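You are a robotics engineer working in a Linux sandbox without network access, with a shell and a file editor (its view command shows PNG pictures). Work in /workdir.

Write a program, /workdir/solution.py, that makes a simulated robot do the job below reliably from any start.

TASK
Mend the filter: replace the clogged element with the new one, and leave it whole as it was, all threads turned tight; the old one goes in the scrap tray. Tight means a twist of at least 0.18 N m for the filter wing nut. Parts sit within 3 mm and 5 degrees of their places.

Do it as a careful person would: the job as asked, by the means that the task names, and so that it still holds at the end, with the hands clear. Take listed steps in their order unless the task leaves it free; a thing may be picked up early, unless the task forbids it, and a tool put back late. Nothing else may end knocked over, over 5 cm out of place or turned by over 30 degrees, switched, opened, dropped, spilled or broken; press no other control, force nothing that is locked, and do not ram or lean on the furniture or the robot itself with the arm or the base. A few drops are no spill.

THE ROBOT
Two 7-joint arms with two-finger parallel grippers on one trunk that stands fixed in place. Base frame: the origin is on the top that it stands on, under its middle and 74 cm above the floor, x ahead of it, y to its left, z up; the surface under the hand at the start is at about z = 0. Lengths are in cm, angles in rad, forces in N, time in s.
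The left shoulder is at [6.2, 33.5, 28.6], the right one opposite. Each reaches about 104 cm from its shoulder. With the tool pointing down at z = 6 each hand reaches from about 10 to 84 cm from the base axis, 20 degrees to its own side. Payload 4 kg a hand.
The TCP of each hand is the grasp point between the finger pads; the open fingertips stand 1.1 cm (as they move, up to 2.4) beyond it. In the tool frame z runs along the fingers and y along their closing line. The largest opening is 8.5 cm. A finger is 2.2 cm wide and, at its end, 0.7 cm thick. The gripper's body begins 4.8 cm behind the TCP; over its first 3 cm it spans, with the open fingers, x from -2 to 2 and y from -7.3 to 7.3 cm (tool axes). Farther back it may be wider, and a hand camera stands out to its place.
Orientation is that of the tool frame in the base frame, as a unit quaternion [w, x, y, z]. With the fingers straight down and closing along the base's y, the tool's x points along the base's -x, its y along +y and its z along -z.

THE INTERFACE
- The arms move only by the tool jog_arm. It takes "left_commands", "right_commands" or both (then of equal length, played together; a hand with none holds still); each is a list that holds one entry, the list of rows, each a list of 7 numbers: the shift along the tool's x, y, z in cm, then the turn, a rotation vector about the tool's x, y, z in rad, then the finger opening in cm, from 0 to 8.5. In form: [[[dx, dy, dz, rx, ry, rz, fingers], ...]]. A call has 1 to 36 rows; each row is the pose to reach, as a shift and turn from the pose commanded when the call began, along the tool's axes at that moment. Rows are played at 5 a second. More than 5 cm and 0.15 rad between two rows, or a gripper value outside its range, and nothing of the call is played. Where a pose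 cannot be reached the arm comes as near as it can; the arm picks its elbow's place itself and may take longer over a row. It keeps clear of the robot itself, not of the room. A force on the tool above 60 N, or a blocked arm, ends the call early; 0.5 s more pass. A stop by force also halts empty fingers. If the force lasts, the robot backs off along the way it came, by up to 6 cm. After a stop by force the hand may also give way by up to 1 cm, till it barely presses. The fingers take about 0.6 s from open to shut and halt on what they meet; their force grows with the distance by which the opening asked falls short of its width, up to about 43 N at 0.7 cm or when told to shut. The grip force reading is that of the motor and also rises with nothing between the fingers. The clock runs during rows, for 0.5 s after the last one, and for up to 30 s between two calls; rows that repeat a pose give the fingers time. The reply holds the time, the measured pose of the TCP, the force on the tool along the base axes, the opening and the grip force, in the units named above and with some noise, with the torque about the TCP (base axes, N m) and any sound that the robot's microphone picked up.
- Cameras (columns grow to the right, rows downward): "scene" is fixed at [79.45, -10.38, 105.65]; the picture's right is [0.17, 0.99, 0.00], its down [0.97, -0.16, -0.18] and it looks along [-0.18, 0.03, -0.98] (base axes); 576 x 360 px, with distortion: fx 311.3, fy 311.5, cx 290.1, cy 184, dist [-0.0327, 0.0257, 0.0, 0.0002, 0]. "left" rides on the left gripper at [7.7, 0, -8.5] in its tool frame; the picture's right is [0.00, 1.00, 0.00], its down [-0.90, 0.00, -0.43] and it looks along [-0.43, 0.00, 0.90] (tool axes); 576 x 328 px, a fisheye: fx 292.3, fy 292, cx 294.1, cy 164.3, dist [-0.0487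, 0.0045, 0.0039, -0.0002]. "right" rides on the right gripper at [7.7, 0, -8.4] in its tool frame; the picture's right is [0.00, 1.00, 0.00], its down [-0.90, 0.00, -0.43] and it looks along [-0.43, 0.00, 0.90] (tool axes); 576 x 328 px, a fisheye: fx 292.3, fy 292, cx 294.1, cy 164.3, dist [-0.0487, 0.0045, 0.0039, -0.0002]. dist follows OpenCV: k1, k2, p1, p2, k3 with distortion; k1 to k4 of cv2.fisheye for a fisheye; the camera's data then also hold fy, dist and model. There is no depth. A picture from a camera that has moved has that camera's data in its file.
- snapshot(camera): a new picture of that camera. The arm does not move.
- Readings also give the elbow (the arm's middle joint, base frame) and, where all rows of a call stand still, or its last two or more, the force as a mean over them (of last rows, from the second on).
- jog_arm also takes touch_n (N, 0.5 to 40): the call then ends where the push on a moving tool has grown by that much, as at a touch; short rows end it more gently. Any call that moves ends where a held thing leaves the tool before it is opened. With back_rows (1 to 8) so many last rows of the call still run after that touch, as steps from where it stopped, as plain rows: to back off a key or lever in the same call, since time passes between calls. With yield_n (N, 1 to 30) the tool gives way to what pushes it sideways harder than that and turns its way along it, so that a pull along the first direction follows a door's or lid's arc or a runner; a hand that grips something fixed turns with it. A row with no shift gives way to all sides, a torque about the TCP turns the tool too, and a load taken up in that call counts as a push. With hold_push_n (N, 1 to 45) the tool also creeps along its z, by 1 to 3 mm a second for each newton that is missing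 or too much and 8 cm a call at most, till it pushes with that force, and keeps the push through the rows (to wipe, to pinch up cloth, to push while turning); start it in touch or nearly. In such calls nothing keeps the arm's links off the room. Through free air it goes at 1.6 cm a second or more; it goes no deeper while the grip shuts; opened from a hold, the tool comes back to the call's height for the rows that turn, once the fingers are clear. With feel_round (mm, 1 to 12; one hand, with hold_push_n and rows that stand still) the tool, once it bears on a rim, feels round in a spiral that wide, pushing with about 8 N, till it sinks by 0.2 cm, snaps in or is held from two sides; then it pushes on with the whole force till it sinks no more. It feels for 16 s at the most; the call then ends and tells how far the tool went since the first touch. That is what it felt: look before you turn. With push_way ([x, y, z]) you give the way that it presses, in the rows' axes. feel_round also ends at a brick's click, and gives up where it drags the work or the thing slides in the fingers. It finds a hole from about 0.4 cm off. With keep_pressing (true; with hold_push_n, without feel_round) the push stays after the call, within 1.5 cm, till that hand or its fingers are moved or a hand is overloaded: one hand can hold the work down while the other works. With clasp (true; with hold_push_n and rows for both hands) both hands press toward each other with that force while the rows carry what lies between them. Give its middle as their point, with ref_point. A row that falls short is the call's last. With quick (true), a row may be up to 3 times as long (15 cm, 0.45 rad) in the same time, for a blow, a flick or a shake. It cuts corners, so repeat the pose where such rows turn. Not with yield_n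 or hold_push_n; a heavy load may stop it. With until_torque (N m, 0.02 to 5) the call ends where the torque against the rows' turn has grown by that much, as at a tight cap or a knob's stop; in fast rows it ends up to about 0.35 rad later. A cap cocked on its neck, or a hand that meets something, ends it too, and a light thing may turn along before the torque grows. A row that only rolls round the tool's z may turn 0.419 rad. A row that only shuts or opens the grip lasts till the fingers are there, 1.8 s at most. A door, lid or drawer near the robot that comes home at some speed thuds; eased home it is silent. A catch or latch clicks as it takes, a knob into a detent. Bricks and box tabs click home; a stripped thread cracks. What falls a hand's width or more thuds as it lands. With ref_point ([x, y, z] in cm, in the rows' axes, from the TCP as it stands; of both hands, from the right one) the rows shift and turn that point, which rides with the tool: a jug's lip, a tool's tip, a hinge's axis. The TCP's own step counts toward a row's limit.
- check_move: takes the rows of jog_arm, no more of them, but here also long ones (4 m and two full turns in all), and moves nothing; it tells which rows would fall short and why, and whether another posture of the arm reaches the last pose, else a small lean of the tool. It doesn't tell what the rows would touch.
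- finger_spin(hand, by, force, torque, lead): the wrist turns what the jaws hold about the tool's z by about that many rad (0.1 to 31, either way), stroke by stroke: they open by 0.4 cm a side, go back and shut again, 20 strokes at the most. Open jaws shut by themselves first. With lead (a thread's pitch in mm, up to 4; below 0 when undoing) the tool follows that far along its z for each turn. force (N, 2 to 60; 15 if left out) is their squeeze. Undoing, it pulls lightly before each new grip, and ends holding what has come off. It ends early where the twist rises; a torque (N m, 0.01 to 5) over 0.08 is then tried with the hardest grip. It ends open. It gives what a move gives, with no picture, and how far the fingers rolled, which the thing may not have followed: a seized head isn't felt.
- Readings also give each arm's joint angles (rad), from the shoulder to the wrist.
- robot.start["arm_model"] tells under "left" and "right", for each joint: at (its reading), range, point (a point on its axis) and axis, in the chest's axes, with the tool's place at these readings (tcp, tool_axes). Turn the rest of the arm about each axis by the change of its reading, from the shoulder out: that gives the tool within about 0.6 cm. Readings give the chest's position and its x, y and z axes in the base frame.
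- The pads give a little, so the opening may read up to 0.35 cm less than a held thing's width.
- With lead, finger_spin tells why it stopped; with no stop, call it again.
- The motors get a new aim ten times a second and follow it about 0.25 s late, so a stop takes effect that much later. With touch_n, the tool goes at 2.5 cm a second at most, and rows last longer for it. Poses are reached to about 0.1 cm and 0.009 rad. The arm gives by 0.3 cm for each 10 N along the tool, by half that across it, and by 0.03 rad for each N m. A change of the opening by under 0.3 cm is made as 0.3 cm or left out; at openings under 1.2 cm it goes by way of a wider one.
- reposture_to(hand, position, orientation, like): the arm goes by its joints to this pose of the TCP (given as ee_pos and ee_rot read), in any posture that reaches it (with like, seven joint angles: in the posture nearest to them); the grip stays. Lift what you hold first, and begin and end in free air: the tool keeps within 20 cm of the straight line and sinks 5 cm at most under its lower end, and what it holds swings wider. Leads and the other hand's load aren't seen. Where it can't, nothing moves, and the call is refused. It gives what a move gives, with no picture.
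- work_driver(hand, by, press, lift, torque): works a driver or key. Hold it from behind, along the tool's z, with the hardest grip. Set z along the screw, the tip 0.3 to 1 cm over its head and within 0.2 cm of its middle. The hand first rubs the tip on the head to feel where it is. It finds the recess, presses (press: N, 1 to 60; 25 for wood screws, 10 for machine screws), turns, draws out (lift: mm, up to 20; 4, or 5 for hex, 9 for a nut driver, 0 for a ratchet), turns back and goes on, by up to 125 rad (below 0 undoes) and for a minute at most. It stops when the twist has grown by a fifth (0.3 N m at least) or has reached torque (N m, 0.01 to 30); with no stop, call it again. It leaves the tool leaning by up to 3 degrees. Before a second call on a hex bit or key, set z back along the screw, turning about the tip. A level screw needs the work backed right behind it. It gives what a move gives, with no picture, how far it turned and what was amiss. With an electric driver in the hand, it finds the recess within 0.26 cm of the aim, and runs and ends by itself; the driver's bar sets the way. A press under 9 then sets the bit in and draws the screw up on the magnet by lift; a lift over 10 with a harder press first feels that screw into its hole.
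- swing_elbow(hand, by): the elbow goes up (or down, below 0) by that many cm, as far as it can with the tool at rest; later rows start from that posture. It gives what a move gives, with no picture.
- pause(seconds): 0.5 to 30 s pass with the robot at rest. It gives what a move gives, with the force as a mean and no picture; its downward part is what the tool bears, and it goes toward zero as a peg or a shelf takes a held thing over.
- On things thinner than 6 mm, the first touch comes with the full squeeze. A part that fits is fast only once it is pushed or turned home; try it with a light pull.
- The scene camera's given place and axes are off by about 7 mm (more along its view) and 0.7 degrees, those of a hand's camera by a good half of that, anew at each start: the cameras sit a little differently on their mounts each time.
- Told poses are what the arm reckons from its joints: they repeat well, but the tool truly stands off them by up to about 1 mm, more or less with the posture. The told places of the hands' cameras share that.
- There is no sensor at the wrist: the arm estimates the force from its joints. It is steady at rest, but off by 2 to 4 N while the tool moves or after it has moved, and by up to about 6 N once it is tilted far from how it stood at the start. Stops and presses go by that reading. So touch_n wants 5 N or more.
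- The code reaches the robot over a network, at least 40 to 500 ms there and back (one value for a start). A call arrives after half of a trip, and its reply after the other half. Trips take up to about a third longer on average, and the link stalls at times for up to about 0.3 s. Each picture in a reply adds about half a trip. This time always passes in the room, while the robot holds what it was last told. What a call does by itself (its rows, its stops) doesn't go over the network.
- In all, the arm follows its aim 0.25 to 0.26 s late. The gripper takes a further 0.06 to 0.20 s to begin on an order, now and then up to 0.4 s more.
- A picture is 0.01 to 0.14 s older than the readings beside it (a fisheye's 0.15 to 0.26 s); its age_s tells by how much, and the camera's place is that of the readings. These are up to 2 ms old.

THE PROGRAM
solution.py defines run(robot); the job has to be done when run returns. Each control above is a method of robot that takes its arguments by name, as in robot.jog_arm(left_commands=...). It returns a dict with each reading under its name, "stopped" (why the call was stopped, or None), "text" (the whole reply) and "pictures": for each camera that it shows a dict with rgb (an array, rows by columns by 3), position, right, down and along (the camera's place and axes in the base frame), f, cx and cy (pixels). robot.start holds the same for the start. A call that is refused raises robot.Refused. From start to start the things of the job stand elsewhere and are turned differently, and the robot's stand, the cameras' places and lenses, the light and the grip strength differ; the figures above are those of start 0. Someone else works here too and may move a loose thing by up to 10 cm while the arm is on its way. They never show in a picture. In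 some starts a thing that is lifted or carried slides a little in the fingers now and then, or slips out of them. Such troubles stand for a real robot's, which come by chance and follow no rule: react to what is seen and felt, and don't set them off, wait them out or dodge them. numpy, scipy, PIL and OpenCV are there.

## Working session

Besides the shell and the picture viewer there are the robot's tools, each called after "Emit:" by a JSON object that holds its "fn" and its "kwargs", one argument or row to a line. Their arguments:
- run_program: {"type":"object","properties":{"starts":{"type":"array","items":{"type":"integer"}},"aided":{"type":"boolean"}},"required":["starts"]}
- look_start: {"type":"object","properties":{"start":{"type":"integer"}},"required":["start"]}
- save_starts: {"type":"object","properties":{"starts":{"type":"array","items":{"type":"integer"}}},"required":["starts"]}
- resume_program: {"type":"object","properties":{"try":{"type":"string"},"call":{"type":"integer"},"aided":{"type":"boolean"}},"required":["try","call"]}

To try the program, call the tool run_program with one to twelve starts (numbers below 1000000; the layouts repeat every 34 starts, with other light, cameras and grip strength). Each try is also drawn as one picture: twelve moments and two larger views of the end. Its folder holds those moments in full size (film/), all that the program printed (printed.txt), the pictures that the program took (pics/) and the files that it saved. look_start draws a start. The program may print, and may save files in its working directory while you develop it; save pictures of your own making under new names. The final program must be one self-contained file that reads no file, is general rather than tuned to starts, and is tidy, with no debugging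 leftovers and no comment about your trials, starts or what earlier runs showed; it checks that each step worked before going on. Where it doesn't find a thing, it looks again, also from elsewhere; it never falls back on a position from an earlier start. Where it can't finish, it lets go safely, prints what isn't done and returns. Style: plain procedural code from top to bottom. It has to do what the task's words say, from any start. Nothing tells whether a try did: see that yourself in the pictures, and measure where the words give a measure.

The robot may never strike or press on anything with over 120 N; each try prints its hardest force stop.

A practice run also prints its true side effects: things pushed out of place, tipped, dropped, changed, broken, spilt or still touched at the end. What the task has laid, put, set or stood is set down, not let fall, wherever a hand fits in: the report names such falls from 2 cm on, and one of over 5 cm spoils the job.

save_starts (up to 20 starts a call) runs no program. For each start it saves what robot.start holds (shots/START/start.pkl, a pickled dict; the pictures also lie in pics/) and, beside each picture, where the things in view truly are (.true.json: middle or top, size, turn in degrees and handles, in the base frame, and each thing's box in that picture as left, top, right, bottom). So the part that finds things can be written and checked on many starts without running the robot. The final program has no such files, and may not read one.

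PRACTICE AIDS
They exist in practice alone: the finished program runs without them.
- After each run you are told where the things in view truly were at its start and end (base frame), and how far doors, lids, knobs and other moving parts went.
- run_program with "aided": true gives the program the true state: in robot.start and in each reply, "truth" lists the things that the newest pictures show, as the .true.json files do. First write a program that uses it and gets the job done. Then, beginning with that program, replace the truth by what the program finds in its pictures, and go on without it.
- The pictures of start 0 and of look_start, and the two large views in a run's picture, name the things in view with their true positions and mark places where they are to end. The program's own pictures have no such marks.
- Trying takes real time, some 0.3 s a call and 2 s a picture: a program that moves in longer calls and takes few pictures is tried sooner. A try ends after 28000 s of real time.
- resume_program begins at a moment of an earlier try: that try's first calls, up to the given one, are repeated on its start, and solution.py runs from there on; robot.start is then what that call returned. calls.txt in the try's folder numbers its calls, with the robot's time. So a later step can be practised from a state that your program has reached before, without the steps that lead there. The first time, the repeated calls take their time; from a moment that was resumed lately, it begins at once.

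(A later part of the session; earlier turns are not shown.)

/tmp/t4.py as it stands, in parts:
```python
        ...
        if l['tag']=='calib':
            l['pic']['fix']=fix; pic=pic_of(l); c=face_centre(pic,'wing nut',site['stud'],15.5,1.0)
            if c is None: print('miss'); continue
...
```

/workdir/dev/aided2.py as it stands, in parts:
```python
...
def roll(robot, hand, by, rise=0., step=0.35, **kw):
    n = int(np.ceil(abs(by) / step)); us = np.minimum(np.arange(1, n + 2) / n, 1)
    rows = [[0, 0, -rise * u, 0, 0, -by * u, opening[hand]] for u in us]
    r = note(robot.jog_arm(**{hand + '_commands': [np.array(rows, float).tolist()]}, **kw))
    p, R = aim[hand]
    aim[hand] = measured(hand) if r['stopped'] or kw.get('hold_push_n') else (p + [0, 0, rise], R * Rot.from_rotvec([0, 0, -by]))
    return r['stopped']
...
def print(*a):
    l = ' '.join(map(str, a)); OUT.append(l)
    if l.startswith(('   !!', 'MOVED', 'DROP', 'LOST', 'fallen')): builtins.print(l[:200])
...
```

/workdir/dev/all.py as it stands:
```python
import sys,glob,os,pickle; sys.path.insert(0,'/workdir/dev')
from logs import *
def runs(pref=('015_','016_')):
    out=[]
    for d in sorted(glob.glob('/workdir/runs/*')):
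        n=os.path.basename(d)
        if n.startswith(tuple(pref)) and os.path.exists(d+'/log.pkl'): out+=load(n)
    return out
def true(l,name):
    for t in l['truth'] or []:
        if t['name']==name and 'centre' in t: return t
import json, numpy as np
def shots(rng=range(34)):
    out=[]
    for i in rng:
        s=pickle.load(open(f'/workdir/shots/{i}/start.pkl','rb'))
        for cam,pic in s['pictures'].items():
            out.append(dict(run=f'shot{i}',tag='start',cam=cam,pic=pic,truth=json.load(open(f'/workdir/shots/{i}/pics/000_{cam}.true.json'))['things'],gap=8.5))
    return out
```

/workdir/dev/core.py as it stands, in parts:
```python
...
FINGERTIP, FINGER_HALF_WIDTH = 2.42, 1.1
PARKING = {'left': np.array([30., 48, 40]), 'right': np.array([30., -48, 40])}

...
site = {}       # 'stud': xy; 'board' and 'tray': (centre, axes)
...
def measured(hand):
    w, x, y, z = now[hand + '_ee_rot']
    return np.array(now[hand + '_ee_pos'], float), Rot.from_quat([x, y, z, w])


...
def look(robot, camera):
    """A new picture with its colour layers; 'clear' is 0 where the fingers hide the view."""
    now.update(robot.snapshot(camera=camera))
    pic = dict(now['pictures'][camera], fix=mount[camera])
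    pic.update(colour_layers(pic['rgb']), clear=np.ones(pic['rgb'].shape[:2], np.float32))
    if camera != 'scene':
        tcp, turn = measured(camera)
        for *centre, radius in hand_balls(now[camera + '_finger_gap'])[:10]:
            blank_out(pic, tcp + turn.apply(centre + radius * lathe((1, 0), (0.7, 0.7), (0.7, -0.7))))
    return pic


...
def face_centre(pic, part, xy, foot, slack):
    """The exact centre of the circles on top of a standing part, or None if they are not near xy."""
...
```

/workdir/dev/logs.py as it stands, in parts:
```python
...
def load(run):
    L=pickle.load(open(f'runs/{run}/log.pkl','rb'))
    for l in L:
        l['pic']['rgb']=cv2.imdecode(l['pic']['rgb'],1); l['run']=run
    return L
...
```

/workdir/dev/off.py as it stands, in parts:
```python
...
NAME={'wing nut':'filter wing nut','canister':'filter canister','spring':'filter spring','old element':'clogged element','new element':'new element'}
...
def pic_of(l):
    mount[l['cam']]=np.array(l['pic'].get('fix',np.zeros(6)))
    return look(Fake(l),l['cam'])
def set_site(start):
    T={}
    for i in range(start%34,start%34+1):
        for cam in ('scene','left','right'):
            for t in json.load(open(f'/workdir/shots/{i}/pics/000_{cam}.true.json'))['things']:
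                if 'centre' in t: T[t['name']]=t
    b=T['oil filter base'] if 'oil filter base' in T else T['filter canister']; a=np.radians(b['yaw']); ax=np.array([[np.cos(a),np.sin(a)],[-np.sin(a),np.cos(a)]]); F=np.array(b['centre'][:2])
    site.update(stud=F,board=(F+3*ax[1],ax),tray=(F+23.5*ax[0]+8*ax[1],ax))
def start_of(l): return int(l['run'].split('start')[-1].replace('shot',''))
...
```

```bash
cd /workdir; cat > /tmp/t5.py <<'E'
import sys; sys.path.insert(0,'/workdir/dev')
from off import *
L=pickle.load(open('/tmp/L.pkl','rb'))
P={'nut':'wing nut','old':'old element','new':'new element','canister':'canister'}
for run in sorted({l['run'] for l in L}):
    if run[4:] not in ('start2','start6','start27','start19'): continue
    ls=[l for l in L if l['run']==run and l['cam']=='left']
    set_site(start_of(ls[0])); print(run,site['stud'],true(ls[0],'filter wing nut')['centre'])
    for l in ls:
        k=l['tag'].split()
        if (k[0] in('lifted','carried') and k[-1] in P) or k[0]=='calib':
            p=P.get(k[-1],'wing nut'); t=true(l,NAME[p]); pic=pic_of(l); tcp,turn=measured('left')
            if not t: continue
            c=face_centre(pic,p,tcp[:2],t['foot_top_z'][0],0.6)
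            if c is None: continue
            print('  %-17s'%l['tag'],'yaw %5.2f'%turn.as_euler('ZYX')[0],'tcp',tcp,'true-tcp',t['centre'][:2]-tcp[:2],'seen-true',c[:2]-t['centre'][:2],'tool',turn.inv().apply(c-tcp), 'tilt',turn.apply([0,0,1])[:2]*100)
E
python /tmp/t5.py
```

```text
016_start19 [56.5 13. ] [56.5, 13.0, 16.6]
  calib             yaw -0.39 tcp [56.44 12.98 26.98] true-tcp [0.06 0.02] seen-true [ 0.17 -0.09] tool [ 0.22  0.   10.18] tilt [0.23 0.16]
  calib             yaw  1.12 tcp [56.58 12.99 26.97] true-tcp [-0.08  0.01] seen-true [ 0.13 -0.07] tool [ 0.03  0.09 10.17] tilt [-0.4  -0.49]
  calib             yaw  1.12 tcp [56.47 13.   20.54] true-tcp [0.03 0.  ] seen-true [ 0.12 -0.09] tool [-0.03  0.17  3.74] tilt [0.23 0.38]
  calib             yaw -0.39 tcp [56.52 12.97 20.47] true-tcp [-0.02  0.03] seen-true [ 0.17 -0.11] tool [0.18 0.03 3.67] tilt [-0.12  0.43]
  calib             yaw -1.89 tcp [56.49 13.07 20.51] true-tcp [ 0.01 -0.07] seen-true [ 0.14 -0.06] tool [ 0.09 -0.17  3.71] tilt [0.16 0.12]
  calib             yaw -1.89 tcp [56.49 13.01 27.02] true-tcp [ 0.01 -0.01] seen-true [ 0.14 -0.06] tool [ 0.03 -0.16 10.22] tilt [0.16 0.12]
  lifted nut        yaw -0.39 tcp [56.45 13.   21.  ] true-tcp [0.05 0.  ] seen-true [ 0.09 -0.09] tool [0.16 0.03 1.3 ] tilt [-0.04 -0.2 ]
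  carried nut       yaw -0.63 tcp [56.41 -3.02 20.91] true-tcp [-0.01  0.02] seen-true [ 0.12 -0.1 ] tool [ 0.13 -0.    1.31] tilt [ 0.38 -0.12]
  lifted canister   yaw -0.39 tcp [56.47 13.03 28.46] true-tcp [ 0.03 -0.03] seen-true [ 0.03 -0.07] tool [0.09 0.07 1.16] tilt [-0.16  0.23]
  carried canister  yaw -0.69 tcp [45.53  0.89 28.41] true-tcp [0.07 0.01] seen-true [ 0.06 -0.1 ] tool [ 0.16 -0.01  1.11] tilt [0.32 0.31]
  lifted old        yaw -0.39 tcp [56.5  13.   23.56] true-tcp [0. 0.] seen-true [ 0.15 -0.11] tool [0.18 0.05 0.06] tilt [ 0.12 -0.43]
  carried old       yaw  0.07 tcp [48.45 36.5  23.57] true-tcp [-0.05  0.  ] seen-true [ 0.15 -0.08] tool [0.09 0.08 0.07] tilt [-0.01  0.2 ]
  lifted new        yaw -0.50 tcp [66.07  0.86 23.65] true-tcp [ 0.03 -0.06] seen-true [ 0.11 -0.06] tool [0.17 0.04 0.16] tilt [ 3.82 -2.  ]
  carried new       yaw -0.79 tcp [ 49.46 -11.01  23.64] true-tcp [0.04 0.01] seen-true [ 0.1  -0.13] tool [ 0.18 -0.01  0.15] tilt [ 3.73 -3.52]
  lifted new        yaw -0.80 tcp [ 49.65 -11.02  23.59] true-tcp [-0.05  0.02] seen-true [ 0.14 -0.09] tool [ 0.11 -0.01  0.09] tilt [ 0.18 -0.08]
  carried new       yaw -0.39 tcp [56.44 13.   23.55] true-tcp [-0.04  0.  ] seen-true [ 0.16 -0.04] tool [ 0.12 -0.01  0.15] tilt [-0.2   0.04]
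  lifted canister   yaw -0.69 tcp [45.52  0.82 28.46] true-tcp [-0.02 -0.02] seen-true [ 0.1  -0.04] tool [ 0.1  -0.01  1.16] tilt [-0.19  0.07]
  carried canister  yaw -0.38 tcp [56.5  13.08 28.5 ] true-tcp [0.   0.02] seen-true [ 0.03 -0.07] tool [0.05 0.04 1.6 ] tilt [-0.16  0.23]
  carried nut       yaw -1.40 tcp [59.75 -7.43 15.4 ] true-tcp [-0.05 -0.07] seen-true [ 0.15 -0.08] tool [ 0.11 -0.03 12.6 ] tilt [ 0.46 -0.39]
016_start2 [56.5 -7. ] [56.5, -7.0, 16.6]
  calib             yaw -0.68 tcp [56.55 -6.99 27.03] true-tcp [-0.05 -0.01] seen-true [0.12 0.12] tool [-0.08 -0.11 10.23] tilt [ 0.57 -0.2 ]
  calib             yaw  0.82 tcp [56.53 -7.   27.03] true-tcp [-0.03  0.  ] seen-true [0.11 0.14] tool [ 0.17 -0.07 10.23] tilt [ 0.16 -0.37]
  calib             yaw  0.82 tcp [56.47 -6.94 20.47] true-tcp [ 0.03 -0.06] seen-true [0.09 0.16] tool [0.16 0.03 3.67] tilt [-0.18 -0.08]
  calib             yaw -0.68 tcp [56.47 -7.03 20.48] true-tcp [0.03 0.03] seen-true [0.12 0.11] tool [ 0.03 -0.2   3.68] tilt [-0.12  0.26]
  calib             yaw -2.18 tcp [56.53 -6.98 20.54] true-tcp [-0.03 -0.02] seen-true [0.14 0.18] tool [-0.2   0.    3.74] tilt [0. 0.]
  calib             yaw -2.18 tcp [56.5  -7.   27.05] true-tcp [0. 0.] seen-true [0.12 0.14] tool [-0.18 -0.02 10.25] tilt [0. 0.]
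  lifted nut        yaw -0.68 tcp [56.44 -7.03 20.98] true-tcp [-0.04  0.03] seen-true [0.15 0.04] tool [ 0.04 -0.13  1.28] tilt [-0.19  0.07]
  carried nut       yaw -0.42 tcp [63.49  7.96 20.97] true-tcp [ 0.01 -0.06] seen-true [0.07 0.16] tool [ 0.03 -0.13  1.27] tilt [-0.28 -0.35]
  lifted canister   yaw -0.68 tcp [56.54 -7.   28.36] true-tcp [-0.04  0.  ] seen-true [0.08 0.15] tool [-0.06 -0.14  1.06] tilt [-0.31  0.32]
  carried canister  yaw -0.91 tcp [ 45.49 -16.97  28.4 ] true-tcp [0.01 0.07] seen-true [0.09 0.1 ] tool [-0.08 -0.18  1.1 ] tilt [ 0.18 -0.09]
  lifted old        yaw -0.68 tcp [56.41 -6.96 23.55] true-tcp [-0.01 -0.04] seen-true [0.14 0.09] tool [ 0.07 -0.12  0.05] tilt [ 0.31 -0.32]
  carried old       yaw -0.38 tcp [48.43 16.49 23.62] true-tcp [0.07 0.01] seen-true [0.04 0.1 ] tool [ 0.06 -0.15  0.12] tilt [-0.16  0.23]
  lifted new        yaw -0.69 tcp [45.44  0.99 23.65] true-tcp [0.06 0.01] seen-true [0.09 0.09] tool [ 0.05 -0.17  0.15] tilt [ 0.19 -0.07]
  carried new       yaw -0.68 tcp [56.49 -7.   23.56] true-tcp [0.01 0.  ] seen-true [0.02 0.1 ] tool [-0.04 -0.1   0.16] tilt [0. 0.]
  lifted canister   yaw -0.91 tcp [ 45.47 -16.99  28.4 ] true-tcp [-0.07 -0.01] seen-true [0.15 0.1 ] tool [-0.01 -0.12  1.1 ] tilt [-0.18  0.54]
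  carried canister  yaw -0.68 tcp [56.49 -6.97 28.44] true-tcp [ 0.01 -0.03] seen-true [0.03 0.16] tool [-0.05 -0.12  1.14] tilt [0.51 0.24]
  lifted nut        yaw -1.17 tcp [63.51  8.03 20.52] true-tcp [-0.01 -0.03] seen-true [0.1  0.08] tool [-0.01 -0.1   1.22] tilt [0. 0.]
  carried nut       yaw  0.89 tcp [56.49 -7.1  20.56] true-tcp [0.01 0.  ] seen-true [0.1  0.16] tool [ 0.19 -0.02  1.26] tilt [0.18 0.09]
016_start27 [52.  21.5] [52.0, 21.5, 16.6]
  calib             yaw -0.26 tcp [51.96 21.44 26.96] true-tcp [0.04 0.06] seen-true [ 0.08 -0.12] tool [ 0.16  0.04 10.16] tilt [-0.17  0.22]
  calib             yaw  1.24 tcp [51.96 21.49 27.  ] true-tcp [0.04 0.01] seen-true [ 0.09 -0.13] tool [-0.04  0.16 10.2 ] tilt [-0.05 -0.28]
  calib             yaw  1.24 tcp [52.01 21.56 20.5 ] true-tcp [-0.01 -0.06] seen-true [ 0.06 -0.12] tool [-0.14  0.1   3.7 ] tilt [-0.05 -0.28]
  calib             yaw -0.25 tcp [52.02 21.49 20.57] true-tcp [-0.02  0.01] seen-true [ 0.05 -0.12] tool [0.07 0.09 3.77] tilt [-0.42 -0.15]
  calib             yaw -1.76 tcp [51.94 21.53 20.53] true-tcp [ 0.06 -0.03] seen-true [ 0.07 -0.12] tool [ 0.13 -0.13  3.73] tilt [ 0.56 -0.05]
  calib             yaw -1.75 tcp [51.98 21.52 26.97] true-tcp [ 0.02 -0.02] seen-true [ 0.07 -0.13] tool [ 0.14 -0.08 10.17] tilt [0.44 0.1 ]
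  lifted nut        yaw  1.31 tcp [51.97 21.48 21.01] true-tcp [0.03 0.12] seen-true [-0.02 -0.16] tool [-0.04  0.03  1.31] tilt [-0.4   0.19]
  carried nut       yaw -0.38 tcp [64.05 10.5  20.98] true-tcp [0.05 0.  ] seen-true [-0.05 -0.06] tool [0.02 0.06 1.28] tilt [0. 0.]
  lifted canister   yaw -0.25 tcp [52.02 21.5  28.45] true-tcp [-0.12  0.  ] seen-true [ 0.03 -0.06] tool [-0.07  0.08  1.15] tilt [-0.03 -0.2 ]
  carried canister  yaw -0.16 tcp [36.99 28.48 28.44] true-tcp [-0.09  0.02] seen-true [ 0.08 -0.05] tool [-0.01  0.04  1.14] tilt [0.02 0.2 ]
  lifted old        yaw -0.25 tcp [51.99 21.45 23.63] true-tcp [-0.09  0.05] seen-true [ 0.11 -0.12] tool [0.04 0.06 0.13] tilt [-0.4   0.05]
  carried old       yaw -0.73 tcp [28.47 13.53 23.54] true-tcp [0.03 0.07] seen-true [-0.03 -0.13] tool [0.04 0.05 0.14] tilt [0.07 0.19]
  lifted new        yaw -0.18 tcp [66.14 22.81 23.64] true-tcp [-0.04 -0.01] seen-true [ 0.11 -0.05] tool [0.08 0.04 0.14] tilt [0.22 0.18]
  carried new       yaw -0.26 tcp [51.94 21.53 23.62] true-tcp [-0.04 -0.03] seen-true [ 0.06 -0.04] tool [0.04 0.06 0.22] tilt [-0.1  -0.79]
  lifted canister   yaw -0.16 tcp [37.07 28.57 28.41] true-tcp [0.03 0.03] seen-true [ 0.02 -0.11] tool [0.07 0.08 1.11] tilt [-0.2   0.02]
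  carried canister  yaw -0.25 tcp [51.98 21.46 28.33] true-tcp [ 0.02 -0.06] seen-true [-0.01 -0.  ] tool [0.02 0.06 1.13] tilt [-0.03 -0.2 ]
  carried nut       yaw -1.14 tcp [63.99 10.41 10.52] true-tcp [-0.09 -0.01] seen-true [ 0.02 -0.07] tool [0.05 0.14 7.72] tilt [0.38 0.23]
016_start6 [56.5  3. ] [56.5, 3.0, 16.6]
  calib             yaw -0.55 tcp [56.49  2.99 26.93] true-tcp [0.01 0.01] seen-true [0.13 0.21] tool [ 0.03 -0.25 10.13] tilt [-0.14  0.25]
  calib             yaw  0.96 tcp [56.51  2.98 27.01] true-tcp [-0.01  0.02] seen-true [0.12 0.25] tool [ 0.31 -0.03 10.21] tilt [-0.45 -0.01]
  calib             yaw  0.95 tcp [56.53  3.03 20.46] true-tcp [-0.03 -0.03] seen-true [0.11 0.25] tool [ 0.23 -0.06  3.66] tilt [-0.18 -0.09]
  calib             yaw -0.55 tcp [56.47  2.99 20.52] true-tcp [0.03 0.01] seen-true [0.11 0.21] tool [ 0.   -0.24  3.72] tilt [0.3  0.33]
  calib             yaw -2.04 tcp [56.48  2.98 20.49] true-tcp [0.02 0.02] seen-true [0.16 0.24] tool [-0.31 -0.03  3.69] tilt [ 0.27 -0.07]
  calib             yaw -2.04 tcp [56.49  3.01 27.02] true-tcp [ 0.01 -0.01] seen-true [0.13 0.24] tool [-0.27  0.01 10.22] tilt [ 0.27 -0.07]
  lifted nut        yaw -0.55 tcp [56.5   3.07 21.03] true-tcp [-0.1  -0.07] seen-true [0.13 0.21] tool [-0.05 -0.14  1.33] tilt [-0.25 -0.14]
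  carried nut       yaw -0.81 tcp [ 48.51 -11.01  20.93] true-tcp [-0.11 -0.09] seen-true [0.19 0.21] tool [-0.03 -0.15  1.23] tilt [-0.34 -0.29]
  lifted canister   yaw -0.55 tcp [56.49  3.   28.43] true-tcp [-0.09 -0.1 ] seen-true [0.17 0.23] tool [-0.   -0.15  1.13] tilt [ 0.38 -0.11]
  carried canister  yaw -0.26 tcp [63.48 17.94 28.4 ] true-tcp [-0.08 -0.04] seen-true [0.13 0.21] tool [ 0.   -0.17  1.1 ] tilt [0.03 0.2 ]
  lifted old        yaw -0.54 tcp [56.61  2.96 23.58] true-tcp [-0.21  0.04] seen-true [0.14 0.18] tool [-0.17 -0.15  0.08] tilt [-0.14  0.25]
  carried old       yaw -0.16 tcp [48.51 26.47 23.62] true-tcp [-0.11 -0.07] seen-true [0.01 0.23] tool [-0.12 -0.14  0.12] tilt [ 0.18 -0.22]
  lifted new        yaw -0.52 tcp [45.46 11.04 23.64] true-tcp [-0.06 -0.04] seen-true [0.16 0.16] tool [ 0.03 -0.15  0.14] tilt [-0.19  0.05]
  carried new       yaw -0.54 tcp [56.45  3.06 23.64] true-tcp [-0.05 -0.06] seen-true [0.15 0.18] tool [ 0.02 -0.16  0.14] tilt [ 0.19 -0.05]
  lifted canister   yaw -0.26 tcp [63.46 17.87 28.51] true-tcp [ 0.04 -0.07] seen-true [0.07 0.24] tool [ 0.07 -0.19  1.11] tilt [-0.37  0.25]
  carried canister  yaw -0.55 tcp [56.51  2.94 28.36] true-tcp [-0.01 -0.14] seen-true [0.15 0.21] tool [ 0.09 -0.13  1.06] tilt [-0.58  0.16]
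  lifted nut        yaw -1.54 tcp [ 48.43 -11.09  20.55] true-tcp [-0.13 -0.01] seen-true [0.17 0.15] tool [-0.14 -0.05  1.25] tilt [-0.14  0.14]
  carried nut       yaw  1.02 tcp [56.47  3.04 20.43] true-tcp [-0.07 -0.04] seen-true [0.12 0.19] tool [ 0.15 -0.04  1.23] tilt [0.35 0.2 ]
```

```bash
cd /workdir; cat > /tmp/t6.py <<'E'
import sys; sys.path.insert(0,'/workdir/dev')
from off import *
L=pickle.load(open('/tmp/L.pkl','rb'))
np.set_printoptions(precision=3)
for run in sorted({l['run'] for l in L}):
  for cam in ('left','right'):
    ls=[l for l in L if l['run']==run and l['cam']==cam]
    if len(ls)<20: continue
    A=[];B=[];M=[]
    for l in ls:
        w,x,y,z=l['rot']; R=Rot.from_quat([x,y,z,w]).as_matrix(); p=l['pic']
        A.append(np.c_[R[:2,:],np.eye(2)]); B.append((np.array(p['position'])-l['tcp'])[:2]); M.append(Rot.from_matrix(R.T@np.array([p['right'],p['down'],p['along']]).T))
    A=np.vstack(A)[:,[0,1,3,4]]; B=np.hstack(B)
    Z=np.hstack([Rot.from_quat(np.roll(l['rot'],-1)).as_matrix()[:2,2]*-8.5 for l in ls])
    s=np.linalg.lstsq(A,B-Z,rcond=None)[0]; M=Rot.concatenate(M)
    print(run[4:],cam,'tool',s[:2],'base',s[2:],'res %.3f'%np.std(A@s-B+Z),'rot sd',np.std((M.mean().inv()*M).as_rotvec(),0), M.mean().as_matrix()[:,2], 'dz',np.mean([l['pic']['position'][2]-l['tcp'][2] for l in ls if l['tag']=='calib']))
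print(ls[0]['pic']['position'],ls[0]['pic']['along'],ls[0]['rot'])
E
python /tmp/t6.py 2>&1 | grep -v Warn
```

```text
start0 left tool [7.695 0.001] base [-0.091  0.089] res 0.019 rot sd [0.001 0.001 0.001] [-0.429  0.001  0.903] dz 8.528333333333334
start12 left tool [7.686 0.008] base [-0.073  0.031] res 0.020 rot sd [0.001 0.001 0.001] [-0.431  0.     0.902] dz 8.508333333333335
start19 left tool [ 7.686 -0.01 ] base [ 0.076 -0.101] res 0.020 rot sd [0.001 0.001 0.001] [-0.43  -0.001  0.903] dz 8.528333333333334
start2 left tool [7.688 0.006] base [0.043 0.099] res 0.019 rot sd [0.001 0.001 0.001] [-0.429 -0.002  0.903] dz 8.498333333333333
start20 left tool [ 7.676 -0.008] base [ 0.058 -0.094] res 0.020 rot sd [0.001 0.001 0.001] [-0.431 -0.     0.902] dz 8.518333333333334
start22 left tool [ 7.684 -0.004] base [ 0.108 -0.037] res 0.023 rot sd [0.001 0.001 0.001] [-0.431  0.001  0.902] dz 8.53
start26 left tool [ 7.679 -0.001] base [ 0.088 -0.041] res 0.018 rot sd [0.001 0.001 0.001] [-0.432 -0.     0.902] dz 8.513333333333334
start27 left tool [7.681 0.009] base [-0.008 -0.087] res 0.020 rot sd [0.001 0.001 0.001] [-0.43  -0.     0.903] dz 8.496666666666668
start3 left tool [ 7.679 -0.003] base [-0.002 -0.104] res 0.025 rot sd [0.001 0.001 0.001] [-0.431 -0.     0.903] dz 8.511666666666667
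start30 left tool [7.682 0.005] base [-0.015  0.103] res 0.018 rot sd [0.001 0.001 0.001] [-0.431  0.     0.903] dz 8.513333333333335
start32 left tool [7.674 0.003] base [ 0.092 -0.069] res 0.021 rot sd [0.001 0.001 0.001] [-0.43  -0.     0.903] dz 8.53
start4 left tool [7.684 0.003] base [0.065 0.049] res 0.017 rot sd [0.001 0.001 0.001] [-0.43  -0.002  0.903] dz 8.493333333333332
start6 left tool [7.685 0.003] base [0.045 0.088] res 0.019 rot sd [0.001 0.001 0.001] [-0.431 -0.001  0.902] dz 8.508333333333335
start8 left tool [ 7.681 -0.002] base [-0.093  0.074] res 0.018 rot sd [0.001 0.001 0.001] [-0.429 -0.001  0.903] dz 8.526666666666667
Traceback (most recent call last):
  File "/tmp/t6.py", line 17, in <module>
    print(ls[0]['pic']['position'],ls[0]['pic']['along'],ls[0]['rot'])
          ~~^^^
IndexError: list index out of range
```

```bash
cd /workdir; python - <<'E'
s=open('dev/core.py').read()
s=s.replace("""        tcp, turn = measured(camera)
        for *centre""","""        tcp, turn = measured(camera)
        pic['position'] = tcp + CAMERA_PLACE @ [pic['right'], pic['down'], pic['along']]
        for *centre""")
s=s.replace("""PARKING = {""","""CAMERA_PLACE = np.array([0, -3.3, -11])     # from the TCP, in the hand camera's own axes
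PARKING = {""")
open('dev/core.py','w').write(s)
E
python - <<'E'
import pickle
L=pickle.load(open('/tmp/L.pkl','rb')); l=L[5]; print(l['pic']['position'],l['pic']['along'],l['rot'],l['tcp'])
E
python /tmp/t4.py | sed 's/old \[[^]]*\]//'
```

```text
[ 62.37 -11.73  29.02] [-0.3334  0.2706 -0.9031] [-0.002, 0.943, -0.332, 0.001] [56.51, -6.97, 20.48]
start0 res 1.02 hub-F [0.05 0.06] fix [ 0.55 -0.19  0.95]  x [ 0.07  0.03  0.05  0.01 -0.08 -0.02] y [-0.02 -0.03 -0.02 -0.02 -0.02 -0.02]
start12 res 0.66 hub-F [-0.03  0.07] fix [0.61 0.22 0.07]  x [ 0.    0.03  0.04  0.02 -0.01 -0.05] y [ 0.   -0.02  0.   -0.    0.   -0.02]
start19 res 0.51 hub-F [0.05 0.01] fix [-0.03  0.3   0.17]  x [ 0.06  0.03  0.03  0.04 -0.01  0.    0.02] y [-0.01 -0.04 -0.03 -0.    0.   -0.01 -0.01]
start2 res 0.35 hub-F [0.07 0.02] fix [ 0.13 -0.06 -0.02]  x [ 0.04 -0.01  0.07  0.05  0.01  0.06] y [-0.03 -0.03 -0.05 -0.03 -0.03 -0.02]
miss
miss
miss
missTraceback (most recent call last):
  File "/tmp/t4.py", line 24, in <module>
    c=face_centre(pic,p,tcp[:2],t['foot_top_z'][0],0.6); out.append(turn.inv().apply(c-tcp)[:2])
                                                                                     ~^~~~
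TypeError: unsupported operand type(s) for -: 'NoneType' and 'float'
```

```bash
cd /workdir; sed -i "s/15.5,1.0)/15.5,1.8)/" /tmp/t4.py; python /tmp/t4.py | sed 's/old \[[^]]*\]//'
```

```text
start0 res 1.01 hub-F [0.05 0.06] fix [ 0.55 -0.19  0.95]  x [ 0.07  0.03  0.05  0.01 -0.08 -0.02] y [-0.02 -0.03 -0.02 -0.02 -0.02 -0.02]
start12 res 0.66 hub-F [-0.03  0.07] fix [0.61 0.22 0.07]  x [ 0.    0.03  0.04  0.02 -0.01 -0.05] y [ 0.   -0.02  0.   -0.    0.   -0.02]
start19 res 0.51 hub-F [0.05 0.01] fix [-0.03  0.3   0.17]  x [ 0.06  0.03  0.03  0.04 -0.01  0.    0.02] y [-0.01 -0.04 -0.03 -0.    0.   -0.01 -0.01]
start2 res 0.35 hub-F [0.07 0.02] fix [ 0.13 -0.06 -0.02]  x [ 0.04 -0.01  0.07  0.05  0.01  0.06] y [-0.03 -0.03 -0.05 -0.03 -0.03 -0.02]
start20 res 0.40 hub-F [0.05 0.03] fix [-0.78  0.05  0.19]  x [-0.03  0.03 -0.08  0.01 -0.11 -0.17] y [-0.01 -0.04 -0.03 -0.01 -0.   -0.01]
start22 res 0.85 hub-F [0.04 0.04] fix [-0.22 -0.24  0.03]  x [0.08 0.04 0.16 0.12 0.05 0.02] y [-0.02 -0.03 -0.03 -0.02 -0.02 -0.02]
start26 res 1.33 hub-F [-0.02  0.05] fix [-0.09 -0.34  0.18]  x [-0.14 -0.07 -0.08 -0.06 -0.15 -0.08] y [-0.04 -0.03 -0.03 -0.01 -0.03 -0.01]
start27 res 0.51 hub-F [ 0.07 -0.04] fix [-0.09 -0.11  0.37]  x [ 0.11 -0.02 -0.    0.04  0.08 -0.04] y [-0.02 -0.05 -0.03 -0.02 -0.03 -0.03]
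start3 res 0.52 hub-F [-0.    0.08] fix [-0.2   0.21  0.03]  x [ 0.08 -0.03 -0.07 -0.07 -0.08] y [-0.03 -0.05 -0.04 -0.02 -0.01]
start30 res 0.31 hub-F [-0.01  0.13] fix [ 0.33 -0.11  0.13]  x [ 0.04  0.07  0.03 -0.03  0.05  0.01] y [-0.01  0.    0.02 -0.02  0.01 -0.02]
start32 res 0.64 hub-F [-0. -0.] fix [-0.29  0.2   0.35]  x [-0.07 -0.   -0.07 -0.02 -0.28 -0.02] y [0.04 0.02 0.05 0.03 0.02 0.03]
start4 res 0.41 hub-F [ 0.02 -0.  ] fix [-0.05  0.16 -0.49]  x [-0.04  0.01  0.05] y [-0.03 -0.05 -0.01]
start6 res 0.39 hub-F [0.11 0.11] fix [-0.19  0.16  0.33]  x [ 0.03  0.01 -0.12 -0.03  0.05 -0.05] y [-0.05 -0.05 -0.05 -0.04 -0.06 -0.03]
start8 res 0.71 hub-F [ 0.03 -0.  ] fix [ 0.03 -0.16  0.27]  x [ 0.   -0.02 -0.17  0.04 -0.12  0.03] y [-0.01 -0.05 -0.01  0.01 -0.01 -0.01]
```

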